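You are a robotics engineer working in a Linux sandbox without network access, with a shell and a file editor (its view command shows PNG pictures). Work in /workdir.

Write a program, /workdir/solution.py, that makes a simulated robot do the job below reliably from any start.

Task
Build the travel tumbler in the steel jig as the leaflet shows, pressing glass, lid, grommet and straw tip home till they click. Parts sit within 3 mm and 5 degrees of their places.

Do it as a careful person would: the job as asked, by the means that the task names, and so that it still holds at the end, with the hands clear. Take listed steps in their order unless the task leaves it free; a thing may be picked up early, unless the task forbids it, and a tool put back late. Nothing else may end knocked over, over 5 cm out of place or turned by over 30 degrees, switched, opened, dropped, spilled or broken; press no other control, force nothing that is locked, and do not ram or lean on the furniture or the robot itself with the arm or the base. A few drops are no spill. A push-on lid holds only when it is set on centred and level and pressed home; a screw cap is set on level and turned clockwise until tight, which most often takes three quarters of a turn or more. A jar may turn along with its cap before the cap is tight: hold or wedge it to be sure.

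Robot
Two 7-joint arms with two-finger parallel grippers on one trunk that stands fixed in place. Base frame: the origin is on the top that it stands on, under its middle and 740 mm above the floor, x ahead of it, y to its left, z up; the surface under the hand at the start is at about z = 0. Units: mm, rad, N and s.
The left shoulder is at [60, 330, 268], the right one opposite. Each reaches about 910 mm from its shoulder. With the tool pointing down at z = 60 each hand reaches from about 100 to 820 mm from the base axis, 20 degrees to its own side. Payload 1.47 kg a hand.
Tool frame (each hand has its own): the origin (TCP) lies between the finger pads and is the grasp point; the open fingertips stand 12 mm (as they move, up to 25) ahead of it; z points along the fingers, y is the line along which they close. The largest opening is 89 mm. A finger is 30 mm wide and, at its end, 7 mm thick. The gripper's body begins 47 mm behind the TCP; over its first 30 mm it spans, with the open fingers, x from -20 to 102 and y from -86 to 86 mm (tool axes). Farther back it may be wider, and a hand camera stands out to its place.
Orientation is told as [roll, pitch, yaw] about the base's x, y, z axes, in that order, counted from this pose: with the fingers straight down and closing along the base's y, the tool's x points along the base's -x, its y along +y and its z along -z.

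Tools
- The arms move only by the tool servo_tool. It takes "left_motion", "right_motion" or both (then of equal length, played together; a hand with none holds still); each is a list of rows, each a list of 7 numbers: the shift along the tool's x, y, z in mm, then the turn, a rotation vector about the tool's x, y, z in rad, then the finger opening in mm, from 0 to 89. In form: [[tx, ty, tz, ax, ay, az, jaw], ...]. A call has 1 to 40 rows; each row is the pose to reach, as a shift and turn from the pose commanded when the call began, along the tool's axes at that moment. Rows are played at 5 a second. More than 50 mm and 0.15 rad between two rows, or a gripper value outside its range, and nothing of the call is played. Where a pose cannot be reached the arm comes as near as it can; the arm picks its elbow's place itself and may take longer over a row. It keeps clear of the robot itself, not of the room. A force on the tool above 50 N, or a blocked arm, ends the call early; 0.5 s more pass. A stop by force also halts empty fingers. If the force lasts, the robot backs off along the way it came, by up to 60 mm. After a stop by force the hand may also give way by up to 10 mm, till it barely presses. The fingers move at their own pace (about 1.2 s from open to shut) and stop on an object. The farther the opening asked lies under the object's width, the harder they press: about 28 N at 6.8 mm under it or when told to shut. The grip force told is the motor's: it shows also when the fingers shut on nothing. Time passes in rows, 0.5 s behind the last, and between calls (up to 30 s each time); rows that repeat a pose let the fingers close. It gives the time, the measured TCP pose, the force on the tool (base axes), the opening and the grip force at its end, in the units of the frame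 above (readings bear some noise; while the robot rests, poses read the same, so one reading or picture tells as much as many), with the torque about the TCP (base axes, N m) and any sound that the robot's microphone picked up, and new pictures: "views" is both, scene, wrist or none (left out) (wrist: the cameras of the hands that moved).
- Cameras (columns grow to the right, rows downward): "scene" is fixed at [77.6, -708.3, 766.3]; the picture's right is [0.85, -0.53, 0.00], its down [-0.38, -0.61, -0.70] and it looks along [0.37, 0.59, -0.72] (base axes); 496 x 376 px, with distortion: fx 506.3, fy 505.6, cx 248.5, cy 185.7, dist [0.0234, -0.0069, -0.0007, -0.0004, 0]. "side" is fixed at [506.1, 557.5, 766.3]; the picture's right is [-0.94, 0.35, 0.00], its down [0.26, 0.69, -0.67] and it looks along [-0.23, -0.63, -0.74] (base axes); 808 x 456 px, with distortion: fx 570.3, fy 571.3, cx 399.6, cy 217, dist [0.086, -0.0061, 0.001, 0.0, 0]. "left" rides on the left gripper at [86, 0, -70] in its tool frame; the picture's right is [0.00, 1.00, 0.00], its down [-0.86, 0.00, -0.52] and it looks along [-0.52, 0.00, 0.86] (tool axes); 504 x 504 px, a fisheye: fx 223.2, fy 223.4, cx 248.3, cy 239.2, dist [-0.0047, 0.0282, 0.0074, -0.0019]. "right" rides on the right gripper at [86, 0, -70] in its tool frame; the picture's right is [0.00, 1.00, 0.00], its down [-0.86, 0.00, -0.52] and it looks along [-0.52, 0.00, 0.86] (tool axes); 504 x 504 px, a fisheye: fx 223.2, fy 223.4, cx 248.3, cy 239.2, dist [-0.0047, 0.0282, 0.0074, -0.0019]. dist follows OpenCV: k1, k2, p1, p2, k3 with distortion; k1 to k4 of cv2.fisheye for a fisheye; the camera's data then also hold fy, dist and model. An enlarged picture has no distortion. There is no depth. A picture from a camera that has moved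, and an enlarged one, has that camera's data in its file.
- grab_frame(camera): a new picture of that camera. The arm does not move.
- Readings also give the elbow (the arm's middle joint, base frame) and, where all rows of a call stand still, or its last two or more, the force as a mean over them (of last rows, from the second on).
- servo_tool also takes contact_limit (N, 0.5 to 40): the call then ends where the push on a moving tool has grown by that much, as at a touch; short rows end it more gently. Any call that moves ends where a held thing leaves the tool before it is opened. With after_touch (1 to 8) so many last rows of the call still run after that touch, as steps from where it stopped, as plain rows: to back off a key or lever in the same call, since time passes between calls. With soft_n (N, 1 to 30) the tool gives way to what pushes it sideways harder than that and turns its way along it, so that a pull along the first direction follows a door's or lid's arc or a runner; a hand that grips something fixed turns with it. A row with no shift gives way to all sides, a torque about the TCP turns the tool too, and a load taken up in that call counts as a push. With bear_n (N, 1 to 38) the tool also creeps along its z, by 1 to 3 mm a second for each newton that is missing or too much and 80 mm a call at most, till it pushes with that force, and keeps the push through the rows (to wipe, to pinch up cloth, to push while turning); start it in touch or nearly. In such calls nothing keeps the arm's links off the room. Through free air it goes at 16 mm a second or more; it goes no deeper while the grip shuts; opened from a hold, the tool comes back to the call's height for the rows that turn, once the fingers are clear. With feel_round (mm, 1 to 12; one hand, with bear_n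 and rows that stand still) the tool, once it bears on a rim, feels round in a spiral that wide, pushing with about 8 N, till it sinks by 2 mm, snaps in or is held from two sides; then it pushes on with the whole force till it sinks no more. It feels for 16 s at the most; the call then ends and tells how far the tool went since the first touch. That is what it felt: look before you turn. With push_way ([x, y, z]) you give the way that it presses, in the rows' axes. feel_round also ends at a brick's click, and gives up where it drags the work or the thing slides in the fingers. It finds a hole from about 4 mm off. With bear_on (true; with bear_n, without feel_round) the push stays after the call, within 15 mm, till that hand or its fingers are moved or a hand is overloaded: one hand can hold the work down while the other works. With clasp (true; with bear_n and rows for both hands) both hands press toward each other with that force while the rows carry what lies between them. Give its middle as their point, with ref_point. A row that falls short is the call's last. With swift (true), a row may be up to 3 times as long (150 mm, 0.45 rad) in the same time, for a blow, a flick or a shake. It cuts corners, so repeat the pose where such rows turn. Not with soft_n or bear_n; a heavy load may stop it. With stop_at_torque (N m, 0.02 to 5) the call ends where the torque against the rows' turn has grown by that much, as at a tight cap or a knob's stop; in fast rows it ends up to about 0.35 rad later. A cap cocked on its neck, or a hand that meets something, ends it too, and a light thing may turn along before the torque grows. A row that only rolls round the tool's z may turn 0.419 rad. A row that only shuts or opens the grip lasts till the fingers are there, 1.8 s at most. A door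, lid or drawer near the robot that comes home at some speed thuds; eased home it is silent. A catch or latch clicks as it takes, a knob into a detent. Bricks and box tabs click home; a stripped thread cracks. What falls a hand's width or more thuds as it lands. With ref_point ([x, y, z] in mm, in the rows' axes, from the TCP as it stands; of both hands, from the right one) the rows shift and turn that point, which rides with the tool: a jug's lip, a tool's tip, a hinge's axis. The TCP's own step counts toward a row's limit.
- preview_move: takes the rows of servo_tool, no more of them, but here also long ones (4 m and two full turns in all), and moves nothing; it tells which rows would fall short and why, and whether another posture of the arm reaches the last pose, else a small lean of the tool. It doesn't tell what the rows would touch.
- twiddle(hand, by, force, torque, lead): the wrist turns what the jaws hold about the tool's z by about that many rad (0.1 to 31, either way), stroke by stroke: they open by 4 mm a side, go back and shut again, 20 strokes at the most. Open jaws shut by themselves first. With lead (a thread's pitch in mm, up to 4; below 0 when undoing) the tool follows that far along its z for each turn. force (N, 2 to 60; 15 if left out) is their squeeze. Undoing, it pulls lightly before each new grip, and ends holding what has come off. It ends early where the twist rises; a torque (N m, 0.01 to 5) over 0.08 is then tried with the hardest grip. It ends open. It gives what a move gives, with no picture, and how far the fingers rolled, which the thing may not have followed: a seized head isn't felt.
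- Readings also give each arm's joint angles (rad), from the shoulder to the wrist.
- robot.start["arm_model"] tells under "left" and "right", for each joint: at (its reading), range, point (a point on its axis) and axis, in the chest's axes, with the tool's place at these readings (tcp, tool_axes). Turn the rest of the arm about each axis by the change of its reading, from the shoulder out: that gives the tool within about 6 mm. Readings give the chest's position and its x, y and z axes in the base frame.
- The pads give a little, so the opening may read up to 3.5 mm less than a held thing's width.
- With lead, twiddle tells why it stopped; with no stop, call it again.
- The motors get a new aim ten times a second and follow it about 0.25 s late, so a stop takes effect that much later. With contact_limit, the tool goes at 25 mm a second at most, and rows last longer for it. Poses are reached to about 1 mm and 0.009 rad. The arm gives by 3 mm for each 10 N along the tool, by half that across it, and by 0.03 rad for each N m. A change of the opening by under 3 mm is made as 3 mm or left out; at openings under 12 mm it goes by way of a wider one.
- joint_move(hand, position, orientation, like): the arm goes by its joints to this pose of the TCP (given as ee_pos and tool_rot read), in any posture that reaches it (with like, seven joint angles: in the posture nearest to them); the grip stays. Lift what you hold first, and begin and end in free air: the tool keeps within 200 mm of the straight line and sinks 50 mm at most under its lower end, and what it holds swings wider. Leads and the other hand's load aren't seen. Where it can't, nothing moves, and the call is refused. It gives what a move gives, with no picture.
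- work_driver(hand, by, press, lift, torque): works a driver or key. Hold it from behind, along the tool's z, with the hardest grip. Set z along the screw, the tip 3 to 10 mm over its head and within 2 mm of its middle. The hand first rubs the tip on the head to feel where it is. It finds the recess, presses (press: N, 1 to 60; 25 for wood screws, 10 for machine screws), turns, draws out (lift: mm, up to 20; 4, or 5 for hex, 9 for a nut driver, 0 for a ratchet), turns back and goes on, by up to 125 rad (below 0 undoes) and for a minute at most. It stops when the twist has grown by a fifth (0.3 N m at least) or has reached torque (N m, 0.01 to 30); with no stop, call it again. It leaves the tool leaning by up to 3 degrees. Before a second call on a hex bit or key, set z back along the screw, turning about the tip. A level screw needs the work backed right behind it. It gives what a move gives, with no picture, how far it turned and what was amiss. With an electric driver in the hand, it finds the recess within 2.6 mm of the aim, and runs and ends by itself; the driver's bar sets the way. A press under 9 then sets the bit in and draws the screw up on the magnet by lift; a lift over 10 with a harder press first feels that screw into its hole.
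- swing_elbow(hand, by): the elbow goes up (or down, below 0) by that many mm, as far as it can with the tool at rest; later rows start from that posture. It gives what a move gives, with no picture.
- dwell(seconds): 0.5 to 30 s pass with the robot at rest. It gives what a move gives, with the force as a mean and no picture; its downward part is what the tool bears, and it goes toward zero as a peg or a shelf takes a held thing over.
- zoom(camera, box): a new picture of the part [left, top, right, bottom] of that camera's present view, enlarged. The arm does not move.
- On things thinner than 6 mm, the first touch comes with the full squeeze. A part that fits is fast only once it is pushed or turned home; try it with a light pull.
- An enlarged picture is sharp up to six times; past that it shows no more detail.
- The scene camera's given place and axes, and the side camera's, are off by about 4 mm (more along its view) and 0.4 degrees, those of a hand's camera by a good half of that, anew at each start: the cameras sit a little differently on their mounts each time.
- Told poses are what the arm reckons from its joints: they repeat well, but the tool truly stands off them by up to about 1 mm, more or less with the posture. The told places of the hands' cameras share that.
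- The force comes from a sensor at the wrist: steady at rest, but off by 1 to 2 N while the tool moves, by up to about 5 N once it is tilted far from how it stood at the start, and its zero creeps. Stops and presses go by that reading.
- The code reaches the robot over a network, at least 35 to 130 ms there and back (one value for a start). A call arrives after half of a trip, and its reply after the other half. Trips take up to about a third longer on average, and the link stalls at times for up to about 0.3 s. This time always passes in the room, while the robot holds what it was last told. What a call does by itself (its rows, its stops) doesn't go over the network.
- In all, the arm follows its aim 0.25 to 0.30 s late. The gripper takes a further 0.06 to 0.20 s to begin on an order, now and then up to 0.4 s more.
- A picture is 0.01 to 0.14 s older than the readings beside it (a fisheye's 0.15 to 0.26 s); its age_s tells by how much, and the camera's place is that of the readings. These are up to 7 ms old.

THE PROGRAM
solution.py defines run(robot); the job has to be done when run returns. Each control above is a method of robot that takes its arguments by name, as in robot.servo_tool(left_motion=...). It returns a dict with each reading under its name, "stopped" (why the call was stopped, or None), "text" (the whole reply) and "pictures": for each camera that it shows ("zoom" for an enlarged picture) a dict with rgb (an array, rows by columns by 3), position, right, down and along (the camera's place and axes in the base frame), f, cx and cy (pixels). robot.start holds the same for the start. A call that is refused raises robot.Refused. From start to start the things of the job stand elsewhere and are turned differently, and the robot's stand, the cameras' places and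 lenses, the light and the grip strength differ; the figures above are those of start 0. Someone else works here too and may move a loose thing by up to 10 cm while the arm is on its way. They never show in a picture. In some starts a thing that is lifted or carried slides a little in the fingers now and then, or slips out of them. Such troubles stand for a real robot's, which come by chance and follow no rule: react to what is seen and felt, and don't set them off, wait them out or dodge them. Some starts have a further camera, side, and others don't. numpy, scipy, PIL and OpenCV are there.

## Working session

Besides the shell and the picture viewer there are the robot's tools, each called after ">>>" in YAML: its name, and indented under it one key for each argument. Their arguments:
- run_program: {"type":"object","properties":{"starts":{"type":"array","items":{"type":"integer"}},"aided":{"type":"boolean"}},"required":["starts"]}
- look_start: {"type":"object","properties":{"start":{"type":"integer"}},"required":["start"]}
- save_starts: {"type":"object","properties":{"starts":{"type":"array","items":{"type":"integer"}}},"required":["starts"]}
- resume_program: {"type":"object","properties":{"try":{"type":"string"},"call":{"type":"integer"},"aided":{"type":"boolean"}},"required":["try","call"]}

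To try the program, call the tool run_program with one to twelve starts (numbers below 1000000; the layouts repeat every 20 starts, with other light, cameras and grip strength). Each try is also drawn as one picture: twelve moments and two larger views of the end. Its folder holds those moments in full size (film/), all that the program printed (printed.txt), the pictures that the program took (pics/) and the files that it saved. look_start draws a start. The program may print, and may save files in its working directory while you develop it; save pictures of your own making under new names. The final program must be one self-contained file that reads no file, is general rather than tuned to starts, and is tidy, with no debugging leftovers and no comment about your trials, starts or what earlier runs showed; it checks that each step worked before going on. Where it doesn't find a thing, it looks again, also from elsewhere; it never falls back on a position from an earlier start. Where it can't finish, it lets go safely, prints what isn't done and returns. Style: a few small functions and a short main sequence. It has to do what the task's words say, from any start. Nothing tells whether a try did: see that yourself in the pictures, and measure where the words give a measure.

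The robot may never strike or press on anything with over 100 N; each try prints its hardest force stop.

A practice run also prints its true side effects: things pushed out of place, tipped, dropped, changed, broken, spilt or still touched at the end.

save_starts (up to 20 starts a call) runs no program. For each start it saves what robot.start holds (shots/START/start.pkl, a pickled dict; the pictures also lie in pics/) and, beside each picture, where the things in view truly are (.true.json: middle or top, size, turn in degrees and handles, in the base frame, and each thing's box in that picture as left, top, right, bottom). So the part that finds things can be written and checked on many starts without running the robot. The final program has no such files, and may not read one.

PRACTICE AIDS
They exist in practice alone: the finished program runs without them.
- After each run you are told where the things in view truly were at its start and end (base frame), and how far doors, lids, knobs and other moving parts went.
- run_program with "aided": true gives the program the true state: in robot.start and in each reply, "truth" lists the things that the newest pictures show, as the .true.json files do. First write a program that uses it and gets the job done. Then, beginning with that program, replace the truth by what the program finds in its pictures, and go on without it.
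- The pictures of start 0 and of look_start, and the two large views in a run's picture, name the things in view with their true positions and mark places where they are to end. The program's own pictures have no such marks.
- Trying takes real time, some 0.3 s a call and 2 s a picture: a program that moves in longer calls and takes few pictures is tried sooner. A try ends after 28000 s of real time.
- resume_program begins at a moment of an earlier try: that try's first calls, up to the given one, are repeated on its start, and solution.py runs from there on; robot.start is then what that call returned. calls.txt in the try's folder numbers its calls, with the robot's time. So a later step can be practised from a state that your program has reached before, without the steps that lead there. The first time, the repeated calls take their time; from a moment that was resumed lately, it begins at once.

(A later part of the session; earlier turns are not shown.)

View /workdir/tmp/a.png

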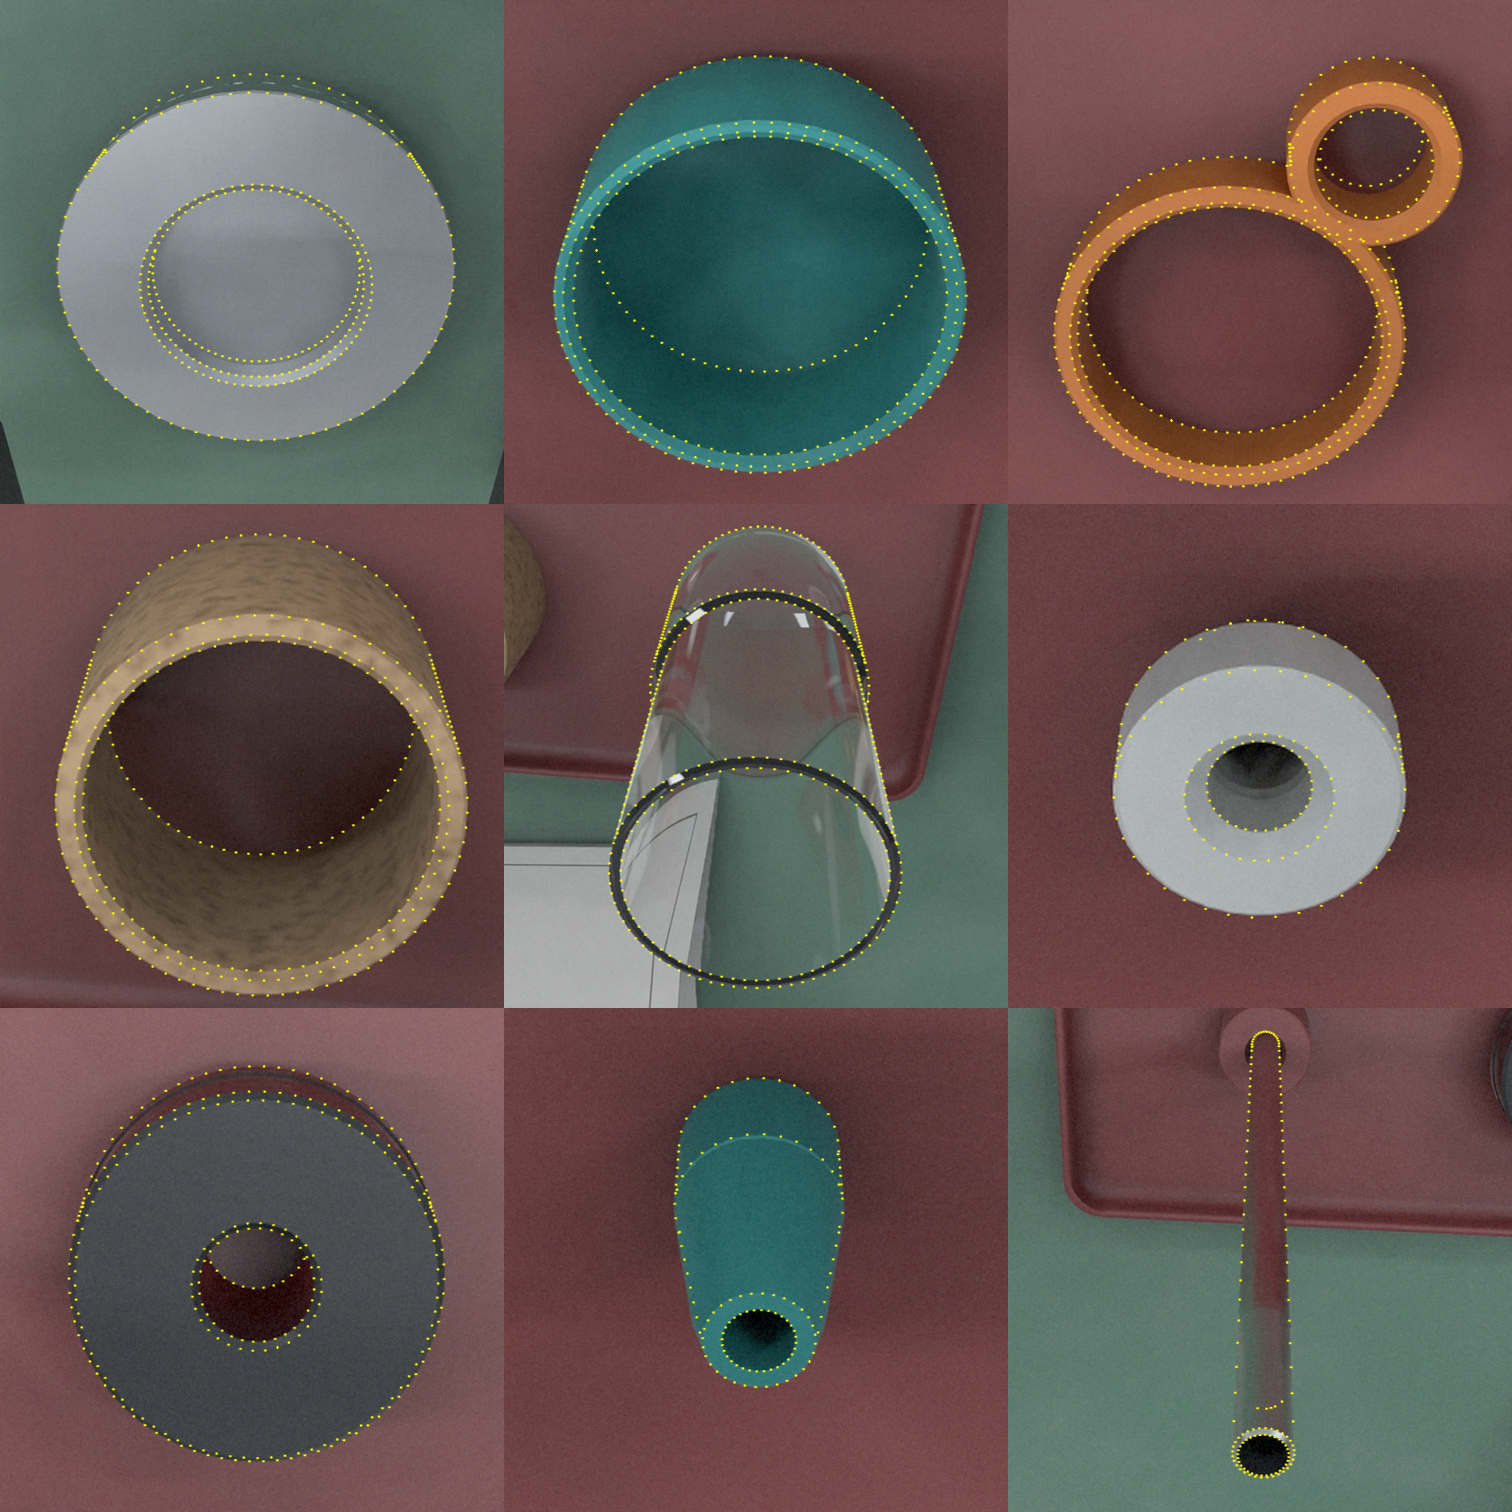

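```bash
cd /workdir && ls -la . dev runs && cat dev/vision.py
```

```text
.:
total 44
drwxr-xr-x  8 agent agent 4096 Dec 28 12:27 .
drwxr-xr-x 22 root  root  4096 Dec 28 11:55 ..
drwxr-xr-x  2 agent agent 4096 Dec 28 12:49 dev
drwxr-xr-x  2 agent agent 4096 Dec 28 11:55 pics
drwxr-xr-x 13 agent agent 4096 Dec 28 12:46 runs
drwxr-xr-x 22 agent agent 4096 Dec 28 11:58 shots
-rw-r--r--  1 agent agent 6233 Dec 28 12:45 solution.py
drwxr-xr-x  3 agent agent 4096 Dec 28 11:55 start0
drwxr-xr-x  2 agent agent 4096 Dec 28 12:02 tmp

dev:
total 80
drwxr-xr-x 2 agent agent  4096 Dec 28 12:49 .
drwxr-xr-x 8 agent agent  4096 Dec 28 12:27 ..
-rw-r--r-- 1 agent agent  3772 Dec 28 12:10 base.py
-rw-r--r-- 1 agent agent  1996 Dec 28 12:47 col.py
-rw-r--r-- 1 agent agent   193 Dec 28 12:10 last.sh
-rw-r--r-- 1 agent agent   557 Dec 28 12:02 mont.py
-rw-r--r-- 1 agent agent  1650 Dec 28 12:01 p1.py
-rw-r--r-- 1 agent agent  1065 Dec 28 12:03 p2.py
-rw-r--r-- 1 agent agent  2245 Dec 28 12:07 p3.py
-rw-r--r-- 1 agent agent  2951 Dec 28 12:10 p4.py
-rw-r--r-- 1 agent agent  2509 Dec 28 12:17 p5.py
-rw-r--r-- 1 agent agent  3383 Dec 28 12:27 p6.py
-rw-r--r-- 1 agent agent  2461 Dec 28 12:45 p7.py
-rw-r--r-- 1 agent agent   948 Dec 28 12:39 side.py
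-rw-r--r-- 1 agent agent  1778 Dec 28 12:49 t_fit.py
-rw-r--r-- 1 agent agent  2239 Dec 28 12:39 top.py
-rw-r--r-- 1 agent agent 13986 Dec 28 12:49 vision.py

runs:
total 52
drwxr-xr-x 13 agent agent 4096 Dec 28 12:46 .
drwxr-xr-x  8 agent agent 4096 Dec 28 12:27 ..
drwxr-xr-x  4 agent agent 4096 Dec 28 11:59 002_start2
drwxr-xr-x  4 agent agent 4096 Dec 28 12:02 003_start5
drwxr-xr-x  4 agent agent 4096 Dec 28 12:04 004_start5
drwxr-xr-x  4 agent agent 4096 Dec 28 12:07 005_start5
drwxr-xr-x  4 agent agent 4096 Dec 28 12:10 006_start1
drwxr-xr-x  4 agent agent 4096 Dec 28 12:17 007_start1
drwxr-xr-x  4 agent agent 4096 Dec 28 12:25 008_start1
drwxr-xr-x  4 agent agent 4096 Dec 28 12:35 009_start2
drwxr-xr-x  4 agent agent 4096 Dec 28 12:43 010_start1
drwxr-xr-x  4 agent agent 4096 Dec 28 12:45 011_start1
drwxr-xr-x  4 agent agent 4096 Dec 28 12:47 012_start1
"""Builds the travel tumbler in its steel jig, part by part, as the leaflet shows.

Each part is found in the hand cameras' pictures, measured by fitting its outline to the edges
of an enlarged picture, measured again in the fingers, and then set down by touch.
Lengths are in mm, angles in rad, forces in N; places are in the robot's base frame.
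"""
from dataclasses import dataclass

import cv2
import numpy as np
from scipy.optimize import least_squares
from scipy.spatial.transform import Rotation

UP = np.array([0.0, 0.0, 1.0])
EYE = np.eye(3)
TRAY_FLOOR = 5.0
LOOP_OFFSET = 38.8


@dataclass(frozen=True)
class Part:
    name: str
    colour: str
    outline: tuple          # (radius, height) corners of its section, counted from its foot
    top: tuple              # inner and outer radius of its top face
    seat: float = 0.0       # height of its foot in the finished tumbler
    grip_depth: float = 0.0  # how far the fingertips reach down over its top
    click: bool = False
    push_gap: float = 0.0   # opening with which the fingertips stand on its top
    loop: tuple = ()        # section of a loop on its side

    @property
    def height(self):
        return max(z for _, z in self.outline)

    @property
    def radius(self):
        return max(r for r, _ in self.outline)


JIG = Part("jig", "steel", ((0, 0), (54.8, 0), (54.8, 22), (32.3, 22), (30.3, 20), (30.3, 12), (0, 12)),
           (32.3, 54.8))
BOOT = Part("boot", "teal", ((0, 0), (27, 0), (29.45, 2.5), (29.45, 28), (28.2, 28), (26.9, 26.6), (26.9, 4),
                             (0, 4)), (26.9, 29.45), 12, 12, False, 48)
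GLASS = Part("glass", "clear", ((0, 0), (24, 0), (26.5, 2.5), (26.5, 58), (24.25, 58), (24.25, 130), (22.35, 130),
                                (22.35, 4), (0, 4)), (22.35, 24.25), 16, 32, True, 30)
BAND = Part("cork band", "cork", ((25.9, 0), (28.45, 0), (28.45, 42), (25.9, 42), (24.8, 41), (24.8, 1)),
            (24.8, 28.45), 74, 20, False, 51)
RING = Part("carry ring", "orange", ((25.9, 0), (28.45, 0), (28.45, 12), (25.9, 12), (24.8, 11), (24.8, 1)),
            (24.8, 28.45), 116, 5.5, False, 51, ((8.5, 0), (12.5, 0), (12.5, 12), (8.5, 12)))
LID = Part("lid", "black", ((8.45, 0), (20, 0), (22, 2), (22, 9), (27.45, 9), (27.45, 26), (26.5, 27), (9.5, 27),
                            (8.45, 26)), (9.5, 26.5), 137, 12, True)
GROMMET = Part("grommet", "white", ((4.55, 0), (7, 0), (8.2, 1.2), (8.2, 10), (12.45, 10), (12.45, 19), (6.4, 19),
                                    (4.55, 17)), (4.55, 12.45), 154, 7.5, True)
STRAW = Part("straw", "bore", ((0, 0), (4, 0), (4, 194.5), (3.3, 195), (3.3, 180), (0, 180)), (0, 3.3), 20, 28)
TIP = Part("straw tip", "teal", ((4.2, 0), (7.5, 0), (7.5, 11), (4.5, 32), (2.95, 32), (2.95, 12), (4.2, 12)),
           (2.95, 6), 203, 27, True)
STEPS = (BOOT, GLASS, BAND, RING, LID, GROMMET, STRAW, TIP)


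def turn(rotation_vector):
    return Rotation.from_rotvec(rotation_vector).as_matrix()


def unit(v):
    return v / np.maximum(np.linalg.norm(v, axis=-1, keepdims=True), 1e-9)


def circle(n):
    a = (np.arange(n) + 0.5) * 2 * np.pi / n
    return np.stack([np.cos(a), np.sin(a), 0 * a], 1)


@dataclass(frozen=True)
class Body:
    """A part at a place: the middle of its foot, and its axes (z along it, x toward a loop)."""
    part: Part
    foot: np.ndarray
    axes: np.ndarray
    match: float = 0.0      # share of its edges that a picture confirmed

    def at(self, height):
        return self.foot + height * self.axes[:, 2]

    @property
    def top(self):
        return self.at(self.part.height)

    @property
    def tilt(self):
        return np.arccos(np.clip(unit(self.axes[:, 2])[2], -1, 1))

    def moved(self, rotation, shift):
        return Body(self.part, rotation @ self.foot + shift, rotation @ self.axes, self.match)

    def sections(self):
        yield np.array(self.part.outline, float), self.foot
        if self.part.loop:
            yield np.array(self.part.loop, float), self.foot + LOOP_OFFSET * self.axes[:, 0]

    def contains(self, points):
        inside = np.zeros(points.shape[:-1], bool)
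        for outline, foot in self.sections():
            size = (outline.max(0) * 10).astype(int) + 6
            solid = cv2.fillPoly(np.zeros(size[::-1], np.uint8), [(outline * 10 + [0, 2]).round().astype(np.int32)], 1)
            solid = cv2.erode(solid, np.ones((5, 5), np.uint8))
            q = (points - foot) @ np.linalg.inv(self.axes).T
            r = np.clip(np.hypot(q[..., 0], q[..., 1]) * 10 + 0.5, 0, size[0] - 1).astype(int)
            inside |= solid[np.clip(q[..., 2] * 10 + 2.5, 0, size[1] - 1).astype(int), r] > 0
        return inside

    def edges(self, eye, hiders=()):
        """Points and directions of the rims and flanks that can be seen from eye."""
        points, ways = [], []
        for outline, foot in self.sections():
            e = np.linalg.solve(self.axes, eye - foot)
            for (r0, z0), (r1, z1) in zip(outline, np.roll(outline, -1, 0)):
                if r0 > 0:
                    ring = circle(int(np.clip(3 * r0, 32, 80)))
                    points.append(foot + (ring * r0 + z0 * UP) @ self.axes.T)
                    ways.append(np.cross(UP, ring) @ self.axes.T)
                if z1 - z0 > 7:
                    cosine = (r0 + (r1 - r0) * (e[2] - z0) / (z1 - z0)) / max(np.hypot(e[0], e[1]), 1e-6)
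                    for side in (-1, 1) if abs(cosine) < 1 else ():
                        a = np.arctan2(e[1], e[0]) + side * np.arccos(cosine)
                        ends = np.array([[r * np.cos(a), r * np.sin(a), z] for r, z in ((r0, z0), (r1, z1))])
                        line = np.linspace(*ends, int(np.clip((z1 - z0) / 2, 8, 30)))[1:-1]
                        points.append(foot + line @ self.axes.T)
                        ways.append(np.tile(self.axes @ unit(ends[1] - ends[0]), (len(line), 1)))
        points, ways = np.vstack(points), np.vstack(ways)
        steps = np.r_[0.5, 1.0, np.arange(1.5, 40, 1.2), np.arange(40, 200, 2.5)]
        rays = points[:, None] + steps[:, None] * unit(eye - points)[:, None]
        near = steps < np.linalg.norm(eye - points, axis=1, keepdims=True) - 25
        hidden = np.any([(thing.contains(rays) & near).any(1) for thing in (self, *hiders)], 0)
        return points[~hidden], ways[~hidden]


def standing(part, x, y, z, heading=0.0):
    return Body(part, np.array([x, y, z], float), turn(heading * UP))


class View:
    """A picture with its camera; fix is the correction (shift, turn) of the camera's told place."""

    def __init__(self, picture, fix=np.zeros(6), white=np.ones(3)):
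        told = np.stack([picture["right"], picture["down"], picture["along"]], 1)
        self.eye = picture["position"] + told @ fix[:3]
        self.axes = told @ turn(fix[3:])
        self.focal = np.array([picture["f"], picture.get("fy", picture["f"])])
        self.middle = np.array([picture["cx"], picture["cy"]])
        self.fisheye = picture["dist"] if picture.get("model") == "fisheye" else None
        self.rgb = (picture["rgb"] / white).astype(np.float32)

    def pixels(self, points):
        q = (points - self.eye) @ self.axes
        if self.fisheye is None:
            return q[..., :2] / np.maximum(q[..., 2:], 1) * self.focal + self.middle
        r = np.maximum(np.linalg.norm(q[..., :2], axis=-1, keepdims=True), 1e-9)
        a = np.arctan2(r, q[..., 2:])
        bent = a * (1 + sum(k * np.minimum(a, 1.3) ** (2 * i + 2) for i, k in enumerate(self.fisheye)))
        return q[..., :2] / r * bent * self.focal + self.middle

    def shows(self, uv):
        size = np.array(self.rgb.shape[1::-1])
        within = ((uv > 3) & (uv < size - 4)).all(-1)
        if self.fisheye is not None:
            within &= np.linalg.norm(uv - self.middle, axis=-1) < 0.48 * size[0]
        return within


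def sample(image, uv):
    uv = np.asarray(uv, np.float32)
    return cv2.remap(image, uv[..., 0], uv[..., 1], cv2.INTER_LINEAR, borderMode=cv2.BORDER_REPLICATE)


def gradients(rgb, blur):
    """Products xx, xy, yy of the colour gradients, in units of the picture's grain."""
    tone = cv2.GaussianBlur(np.sqrt(rgb + 8), (0, 0), blur)
    gx, gy = cv2.Sobel(tone, -1, 1, 0), cv2.Sobel(tone, -1, 0, 1)
    tensor = np.stack([(gx * gx).sum(2), (gx * gy).sum(2), (gy * gy).sum(2)], -1)
    return tensor / (np.median(tensor[..., 0] + tensor[..., 2]) + 0.02 / blur ** 2)


def edge_strength(tensor, normal):
    """How clearly an edge runs across the normal, from 0 to 1."""
    xx, xy, yy = tensor[..., 0], tensor[..., 1], tensor[..., 2]
    nx, ny = normal[..., 0], normal[..., 1]
    across = np.sqrt(np.maximum((xx - yy) * (nx * nx - ny * ny) + 4 * xy * nx * ny, 0))
    return across / (across + 4)


def edge_terms(view, body, pivot, hiders):
    """Pixels of a body's edges, their normals, and how they move as it shifts and turns about pivot."""
    points, ways = body.edges(view.eye, hiders)
    shown = view.shows(view.pixels(points))
    points, ways = points[shown], ways[shown]
    uv = view.pixels(points)
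    along = unit(view.pixels(points + 0.1 * ways) - uv)
    motions = [e + 0 * points for e in EYE] + [np.cross(e, points - pivot) for e in EYE]
    slopes = np.stack([(view.pixels(points + 0.01 * m) - uv) / 0.01 for m in motions], -1)
    return uv, along[:, ::-1] * [1, -1], slopes


def nudged(body, pivot, change):
    rotation = turn(change[3:])
    return body.moved(rotation, pivot - rotation @ pivot + change[:3])


def fit(view, guess, pivot, doubt, frame=EYE, hiders=()):
    """Fits a body to a picture's edges.

    doubt: how far the guess may be off (one sigma), as shifts along and turns about the frame's axes.
    """
    basis = np.kron(np.eye(2), frame) * doubt
    scale = view.focal[0] / np.linalg.norm(pivot - view.eye)
    state = np.zeros(6)

    def terms():
        change = basis @ state
        uv, normal, slopes = edge_terms(view, nudged(guess, pivot, change), pivot + change[:3], hiders)
        return uv, normal, slopes @ basis

    for step, reach in ((1.0, None), (0.35, 1.4)):
        uv, normal, slopes = terms()
        if len(uv) < 20:
            return Body(guess.part, guess.foot, guess.axes)
        tensor = gradients(view.rgb, max(0.55 * step * scale, 1.0))
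        state += best_on_grid(tensor, uv, normal, slopes / scale, scale, step, reach, state)
    tensor = gradients(view.rgb, max(0.1 * scale, 1.0))
    for width in (0.8, 0.6, 0.45, 0.35, 0.35):
        uv, normal, slopes = terms()
        if len(uv) < 20:
            return Body(guess.part, guess.foot, guess.axes)
        offset, strength = nearest_edges(tensor, uv, normal, max(width * scale, 1.5))
        rows = np.einsum("ni,nij->nj", normal, slopes) / scale
        weight = strength ** 2 / (1 + (offset / (0.5 * width * scale)) ** 2) * 60 / len(uv) / 0.12 ** 2
        state += np.linalg.solve(rows.T @ (rows * weight[:, None]) + np.eye(6),
                                 rows.T @ (weight * offset / scale) - state)
    body = nudged(guess, pivot, basis @ state)
    confirmed = (strength > 0.42) & (np.abs(offset) < max(0.25 * scale, 1.0))
    return Body(body.part, body.foot, body.axes, confirmed.mean())


def best_on_grid(tensor, uv, normal, slopes, scale, step, reach, state):
    """The change of state, tried on a grid, that lays the most edge points on edges."""
    keep = slice(None, None, len(uv) // 150 + 1)
    uv, normal, slopes = uv[keep], normal[keep], slopes[keep]
    seen = np.einsum("ni,nij->nj", normal, slopes)
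    effects, ways = np.linalg.eigh(seen.T @ seen / len(seen))
    ticks = []
    for effect in np.sqrt(np.maximum(effects, 1e-12)) * 1.4:
        n = min(int(min(2.5 * effect, reach or np.inf) / step), 12)
        ticks.append(np.arange(-n, n + 1) * step / effect)
    trials = np.stack(np.meshgrid(*ticks), -1).reshape(-1, 6) @ ways.T
    cost = ((trials + state) ** 2).sum(1)
    trials = trials[np.argsort(cost)[:20000]]
    spots = uv + np.einsum("nij,kj->kni", slopes, trials) * scale
    score = edge_strength(sample(tensor, spots), normal).mean(1)
    return trials[np.argmax(score - 0.004 * ((trials + state) ** 2).sum(1))]


def nearest_edges(tensor, uv, normal, width):
    """For each point, how far along its normal the best nearby edge lies, and that edge's strength."""
    ticks = np.linspace(-1.5 * width, 1.5 * width, 25)
    profile = edge_strength(sample(tensor, uv[:, None] + ticks[:, None] * normal[:, None]), normal[:, None])
    before, here, after = profile[:, :-2], profile[:, 1:-1], profile[:, 2:]
    peaks = here * ((here >= before) & (here > after))
    best = np.arange(len(uv)), np.argmax(peaks * np.exp(-0.5 * (ticks[1:-1] / width) ** 2), 1)
    curve = np.maximum(2 * here[best] - before[best] - after[best], 1e-6)
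    between = np.clip((after[best] - before[best]) / (2 * curve), -0.5, 0.5)
    return ticks[1:-1][best[1]] + between * (ticks[1] - ticks[0]), peaks[best]


def likeness(rgb, colour):
    """How much each pixel looks like a colour, from 0 to 1."""
    tone = np.log(cv2.GaussianBlur(rgb, (0, 0), 0.7) + 4)
    red, blue, light = tone[..., 0] - tone[..., 1], tone[..., 2] - tone[..., 1], tone.mean(2)

    def over(value, limit, soft=0.05):
        return np.clip(0.5 + (value - limit) / (2 * soft), 0, 1)

    if colour == "teal":
        return over(-red, 0.48, 0.12) * over(blue, -0.16)
    if colour == "cork":
        return over(red, 0.14) * over(-red, -0.48) * over(-blue, 0.14)
    if colour == "orange":
        return over(red, 0.48) * over(-blue, 0.22, 0.08)
    if colour in ("clear", "bore"):
        dents = cv2.morphologyEx(light, cv2.MORPH_BLACKHAT, cv2.getStructuringElement(cv2.MORPH_ELLIPSE, (15, 15)))
        return over(dents, 0.25, 0.25) if colour == "clear" else over(dents, 0.6, 0.5)
    grey = over(red, -0.13) * over(-red, -0.25) * over(blue, -0.13)
    usual = np.median(light[light > 2.5])
    return grey * (over(usual - light, -0.3, 0.2) if colour == "black" else over(light - usual, 0.1, 0.15))
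```

```bash
cd /workdir && cat dev/base.py && cat dev/t_fit.py && cat dev/last.sh dev/mont.py && cat shots/0/pics/000_left.true.json | head -150; ls shots/0/pics; ls start0/pics
```

```text
import numpy as np, cv2, pickle, time
from PIL import Image
from scipy.spatial.transform import Rotation as Rot
np.set_printoptions(precision=2, suppress=True, linewidth=200)
R0 = np.diag([-1., 1., -1.])
def down(yaw, pitch=0, roll=0): return Rot.from_euler('ZYX', [yaw, pitch, roll]).as_matrix() @ R0
class Arm:
    def __init__(s, robot, name, st):
        s.robot, s.name, s.st = robot, name, st
        s.jaw = min(89, round(st['r'][name+'_finger_gap']))
        s.cp, s.cR = s.p, s.R
    def get(s, k): return s.st['r'][s.name+'_'+k]
    @property
    def p(s): return np.array(s.get('ee_pos'))
    @property
    def F(s): return np.array(s.get('ft_force'))
    @property
    def R(s): return Rot.from_euler('xyz', s.get('tool_rot')).as_matrix() @ R0
    def rows(s, rows, **kw):
        r = s.robot.servo_tool(**{s.name+'_motion': [[float(x) for x in row] for row in rows]}, **kw)
        s.st['r'] = r
        s.jaw = rows[-1][6]
        s.cp = s.cp + s.cR @ np.array(rows[-1][:3]); s.cR = s.cR @ Rot.from_rotvec(rows[-1][3:6]).as_matrix()
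        if r['stopped'] or 'bear_n' in kw or 'soft_n' in kw:
            s.cp = s.p - s.F*np.array([.15, .15, .3])
            if Rot.from_matrix(s.cR.T @ s.R).magnitude() > 0.01: s.cR = s.R
        elif np.linalg.norm(s.F) < 3.5:
            e = s.p - s.cp
            s.cp = s.cp + e*(1 if np.linalg.norm(e) > 1.5 else 0.25)
        return r
    def go(s, p=None, yaw=None, jaw=None, step=35, hold=1, R=None, **kw):
        p = s.cp if p is None else np.array(p, float)
        if R is None: R = s.cR if yaw is None else down(yaw)
        jaw = s.jaw if jaw is None else jaw
        d = s.cR.T @ (p - s.cp); w = Rot.from_matrix(s.cR.T @ R).as_rotvec()
        n = int(min(40-hold, max(1, np.ceil(np.linalg.norm(d)/step), np.ceil(np.linalg.norm(w)/0.12))))
        rows = [[*(d*t), *(w*t), jaw] for t in np.arange(1, n+1)/n]
        return s.rows(rows + [rows[-1]]*hold, **kw)
    def z(s, z, **kw): return s.go([s.cp[0], s.cp[1], z], **kw)
    def show(s, tag=''):
        r = s.st['r']
        lines = [l for l in r['text'].split('\n') if not l.startswith(('left_', 'right_', 'chest', 'left joints', 'right joints', 'time_s'))]
        print(f"{tag:10s} t={r['time_s']} p={s.get('ee_pos')} r={s.get('tool_rot')} F={s.get('ft_force')} T={s.get('torque')} gap={s.get('finger_gap')} g={s.get('grip_force')}", ' | '.join(l[:160].replace('the force on the tool changed by as much as was asked; the commanded pose now lies on the row\'s line, as far along as the tool got','touch') for l in lines))
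def project(c, P):
    P = np.atleast_2d(P) - c['position']
    x, y, z = P @ c['right'], P @ c['down'], P @ c['along']
    if c.get('model') == 'fisheye':
        r = np.hypot(x, y); th = np.arctan2(r, z); k = c['dist']
        s = th*(1+k[0]*th**2+k[1]*th**4+k[2]*th**6+k[3]*th**8)/np.maximum(r, 1e-9)
        x, y = x*s, y*s
    else:
        x, y = x/z, y/z
        if 'dist' in c:
            k1, k2, p1, p2, k3 = c['dist']; r2 = x*x+y*y; g = 1+k1*r2+k2*r2**2+k3*r2**3
            x, y = x*g+2*p1*x*y+p2*(r2+2*x*x), y*g+p1*(r2+2*y*y)+2*p2*x*y
    return np.stack([c['f']*x+c['cx'], c.get('fy', c['f'])*y+c['cy']], -1)
def zoom_at(robot, cam, c, centre, half):
    P = np.array(centre) + np.array([[a, b, d] for a in (-1, 1) for b in (-1, 1) for d in (-1, 1)])*half
    uv = project(c, P); lo, hi = uv.min(0), uv.max(0)
    h, w = c['rgb'].shape[:2]
    box = [int(max(0, lo[0])), int(max(0, lo[1])), int(min(w, hi[0])), int(min(h, hi[1]))]
    return robot.zoom(camera=cam, box=box)['pictures']['zoom']
def save(pic, name):
    Image.fromarray(pic['rgb']).save(name+'.png')
def truth(r): return {t['name']: t for t in r['truth']}
import builtins
def print(*a):
    with open('log.txt', 'a') as f: builtins.print(*a, file=f)
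exec(open('/workdir/dev/vision.py').read())
import json, glob, pickle, time
from PIL import Image
np.set_printoptions(precision=2, suppress=True, linewidth=200)
BY = {p.name.split()[-1]: p for p in (JIG,)+STEPS}
def loadpic(f):
    j = json.load(open(f.replace('.png', '.json'))); j = {k: np.array(v) if isinstance(v, list) else v for k, v in j.items()}
    j['rgb'] = np.array(Image.open(f).convert('RGB')); return j
def overlay(v, b, hiders=(), N=None, zoom=1):
    im = (255*np.clip(v.rgb/255, 0, 1)**.7).astype(np.uint8); im = cv2.resize(im, None, fx=zoom, fy=zoom, interpolation=cv2.INTER_CUBIC)
    for u in v.pixels(b.edges(v.eye, hiders)[0]): cv2.circle(im, tuple((((u+.5)*zoom-.5)*16).astype(int)), 10, (255,255,0), -1, cv2.LINE_AA, 4)
    return cv2.resize(im, (N, N), interpolation=cv2.INTER_AREA) if N else im
def grid(tiles, cols, f='/workdir/tmp/a.png'):
    tiles = list(tiles)+[tiles[0]*0]*(-len(tiles) % cols)
    Image.fromarray(np.vstack([np.hstack(tiles[i:i+cols]) for i in range(0, len(tiles), cols)])).save(f)
if __name__ == '__main__':
    fs = sorted(glob.glob('/workdir/runs/003_start5/pics/*zoom.png'))[5:14]
    T = dict(jig=(362,47,0),boot=(290,215,5),ring=(298+9.4,307-6.6,5),band=(400,206,5),glass=(407,300,5),grommet=(285,-160,5),lid=(395,-165,5),tip=(281,-252,5),straw=(391,-257,5))
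    tiles = []
    for f, (k, x) in zip(fs, T.items()):
        v = View(loadpic(f)); g = standing(BY[k], x[0]+3, x[1]-3, x[2], np.radians(148))
        t = time.time(); b = fit(v, g, g.top, [4,4,3,.02 if k == 'straw' else .003,.02 if k == 'straw' else .003,.08 if k == 'ring' else 1e-6])
        print(k, b.top-[0,0,b.part.height]-x, 'match %.2f' % b.match, 'tilt %.3f' % b.tilt, '%.2fs' % (time.time()-t))
        tiles.append(overlay(v, b))
    grid(tiles, 3)
cd /workdir; d=$(ls -d runs/* | tail -1); echo $d; sed -e 's/ r=\[[^]]*\]//' -e 's/ T=\[[^]]*\]//' -e 's/ t=[0-9.]*//' -e 's/: the force on the tool changed.*//' $d/log.txt | cut -c1-${1:-220}
import sys
from PIL import Image
# usage: mont.py out cols scale files...
out, cols, sc = sys.argv[1], int(sys.argv[2]), float(sys.argv[3])
ims = []
for f in sys.argv[4:]:
    rot = f.endswith('@')
    im = Image.open(f.rstrip('@')).convert('RGB')
    if rot: im = im.rotate(180)
    ims.append(im.resize((int(im.width*sc), int(im.height*sc)), Image.LANCZOS))
W, H = max(i.width for i in ims), max(i.height for i in ims)
M = Image.new('RGB', (W*cols, H*((len(ims)+cols-1)//cols)))
for j, im in enumerate(ims): M.paste(im, (j%cols*W, j//cols*H))
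M.save(out)
{"time_s": 0.0, "things": [{"name": "steel jig", "centre": [343.0, -47.0, 11.0], "size": [110.0, 110.0, 22.0], "yaw": 84.0, "tilt": 0, "foot_top_z": [0.0, 22.0], "box": [195, 67, 271, 136]}, {"name": "silicone boot", "centre": [262.0, 152.0, 19.0], "size": [59.0, 59.0, 28.0], "yaw": 71.0, "tilt": 0, "foot_top_z": [5.0, 33.0], "box": [333, 38, 386, 88]}, {"name": "cork band", "centre": [366.0, 116.0, 26.0], "size": [57.0, 57.0, 42.0], "yaw": 71.0, "tilt": 0, "foot_top_z": [5.0, 47.0], "box": [313, 99, 361, 141]}, {"name": "carry ring", "centre": [292.0, 239.0, 11.0], "size": [80.0, 57.0, 12.0], "yaw": 131.0, "tilt": 0, "foot_top_z": [5.0, 17.0], "box": [372, 66, 424, 118]}, {"name": "long steel straw", "centre": [385.0, -354.0, 103.0], "size": [8.0, 8.0, 195.0], "yaw": 88.0, "tilt": 0, "foot_top_z": [5.0, 200.0], "box": [-8, 144, 76, 177]}, {"name": "slim tumbler glass", "centre": [396.0, 205.0, 70.0], "size": [53.0, 53.0, 130.0], "yaw": 71.0, "tilt": 0, "foot_top_z": [5.0, 135.0], "box": [359, 126, 437, 179]}, {"name": "tumbler lid", "centre": [388.0, -262.0, 19.0], "size": [55.0, 55.0, 27.0], "yaw": 88.0, "tilt": 0, "foot_top_z": [5.0, 32.0], "box": [95, 120, 131, 159]}, {"name": "straw grommet", "centre": [278.0, -259.0, 15.0], "size": [25.0, 24.0, 19.0], "yaw": 88.0, "tilt": 0, "foot_top_z": [5.0, 24.0], "box": [99, 67, 120, 88]}, {"name": "straw tip", "centre": [276.0, -351.0, 21.0], "size": [15.0, 15.0, 32.0], "yaw": 88.0, "tilt": 0, "foot_top_z": [5.0, 37.0], "box": [57, 80, 79, 99]}, {"name": "tumbler leaflet", "centre": [590.0, -89.0, 133.0], "size": [420.0, 193.0, 265.0], "yaw": -90.0, "tilt": 0, "foot_top_z": [0.0, 265.0], "box": [57, 191, 358, 369]}, {"name": "tea towel", "centre": [490.0, -599.0, 23.0], "corners": [[405.0, -529.0, 17.0], [401.0, -711.0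, 15.0], [600.0, -609.0, 9.0], [623.0, -512.0, 22.0]], "top_z": 64.0, "own_corners": [[623.0, -512.0, 22.0], [606.0, -596.0, 1.0], [393.0, -636.0, 1.0], [514.0, -572.0, 45.0]], "lies_open": 0.24, "box": [-18, 155, 66, 250]}, {"name": "red lid tray", "centre": [332.0, -308.0, 15.0], "size": [210.0, 230.0, 29.0], "yaw": -92.0, "tilt": 0, "foot_top_z": [0.0, 29.0], "box": [18, 29, 172, 189]}, {"name": "red body tray", "centre": [329.0, 178.0, 7.0], "size": [210.0, 230.0, 14.0], "yaw": -109.0, "tilt": 0, "foot_top_z": [0.0, 14.0], "box": [279, 11, 453, 192]}]}000_left.json
000_left.png
000_left.true.json
000_right.json
000_right.png
000_right.true.json
000_scene.json
000_scene.png
000_scene.true.json
000_side.json
000_side.png
000_side.true.json
000_left.json
000_left.png
000_right.json
000_right.png
000_scene.json
000_scene.png
000_side.json
000_side.png
```

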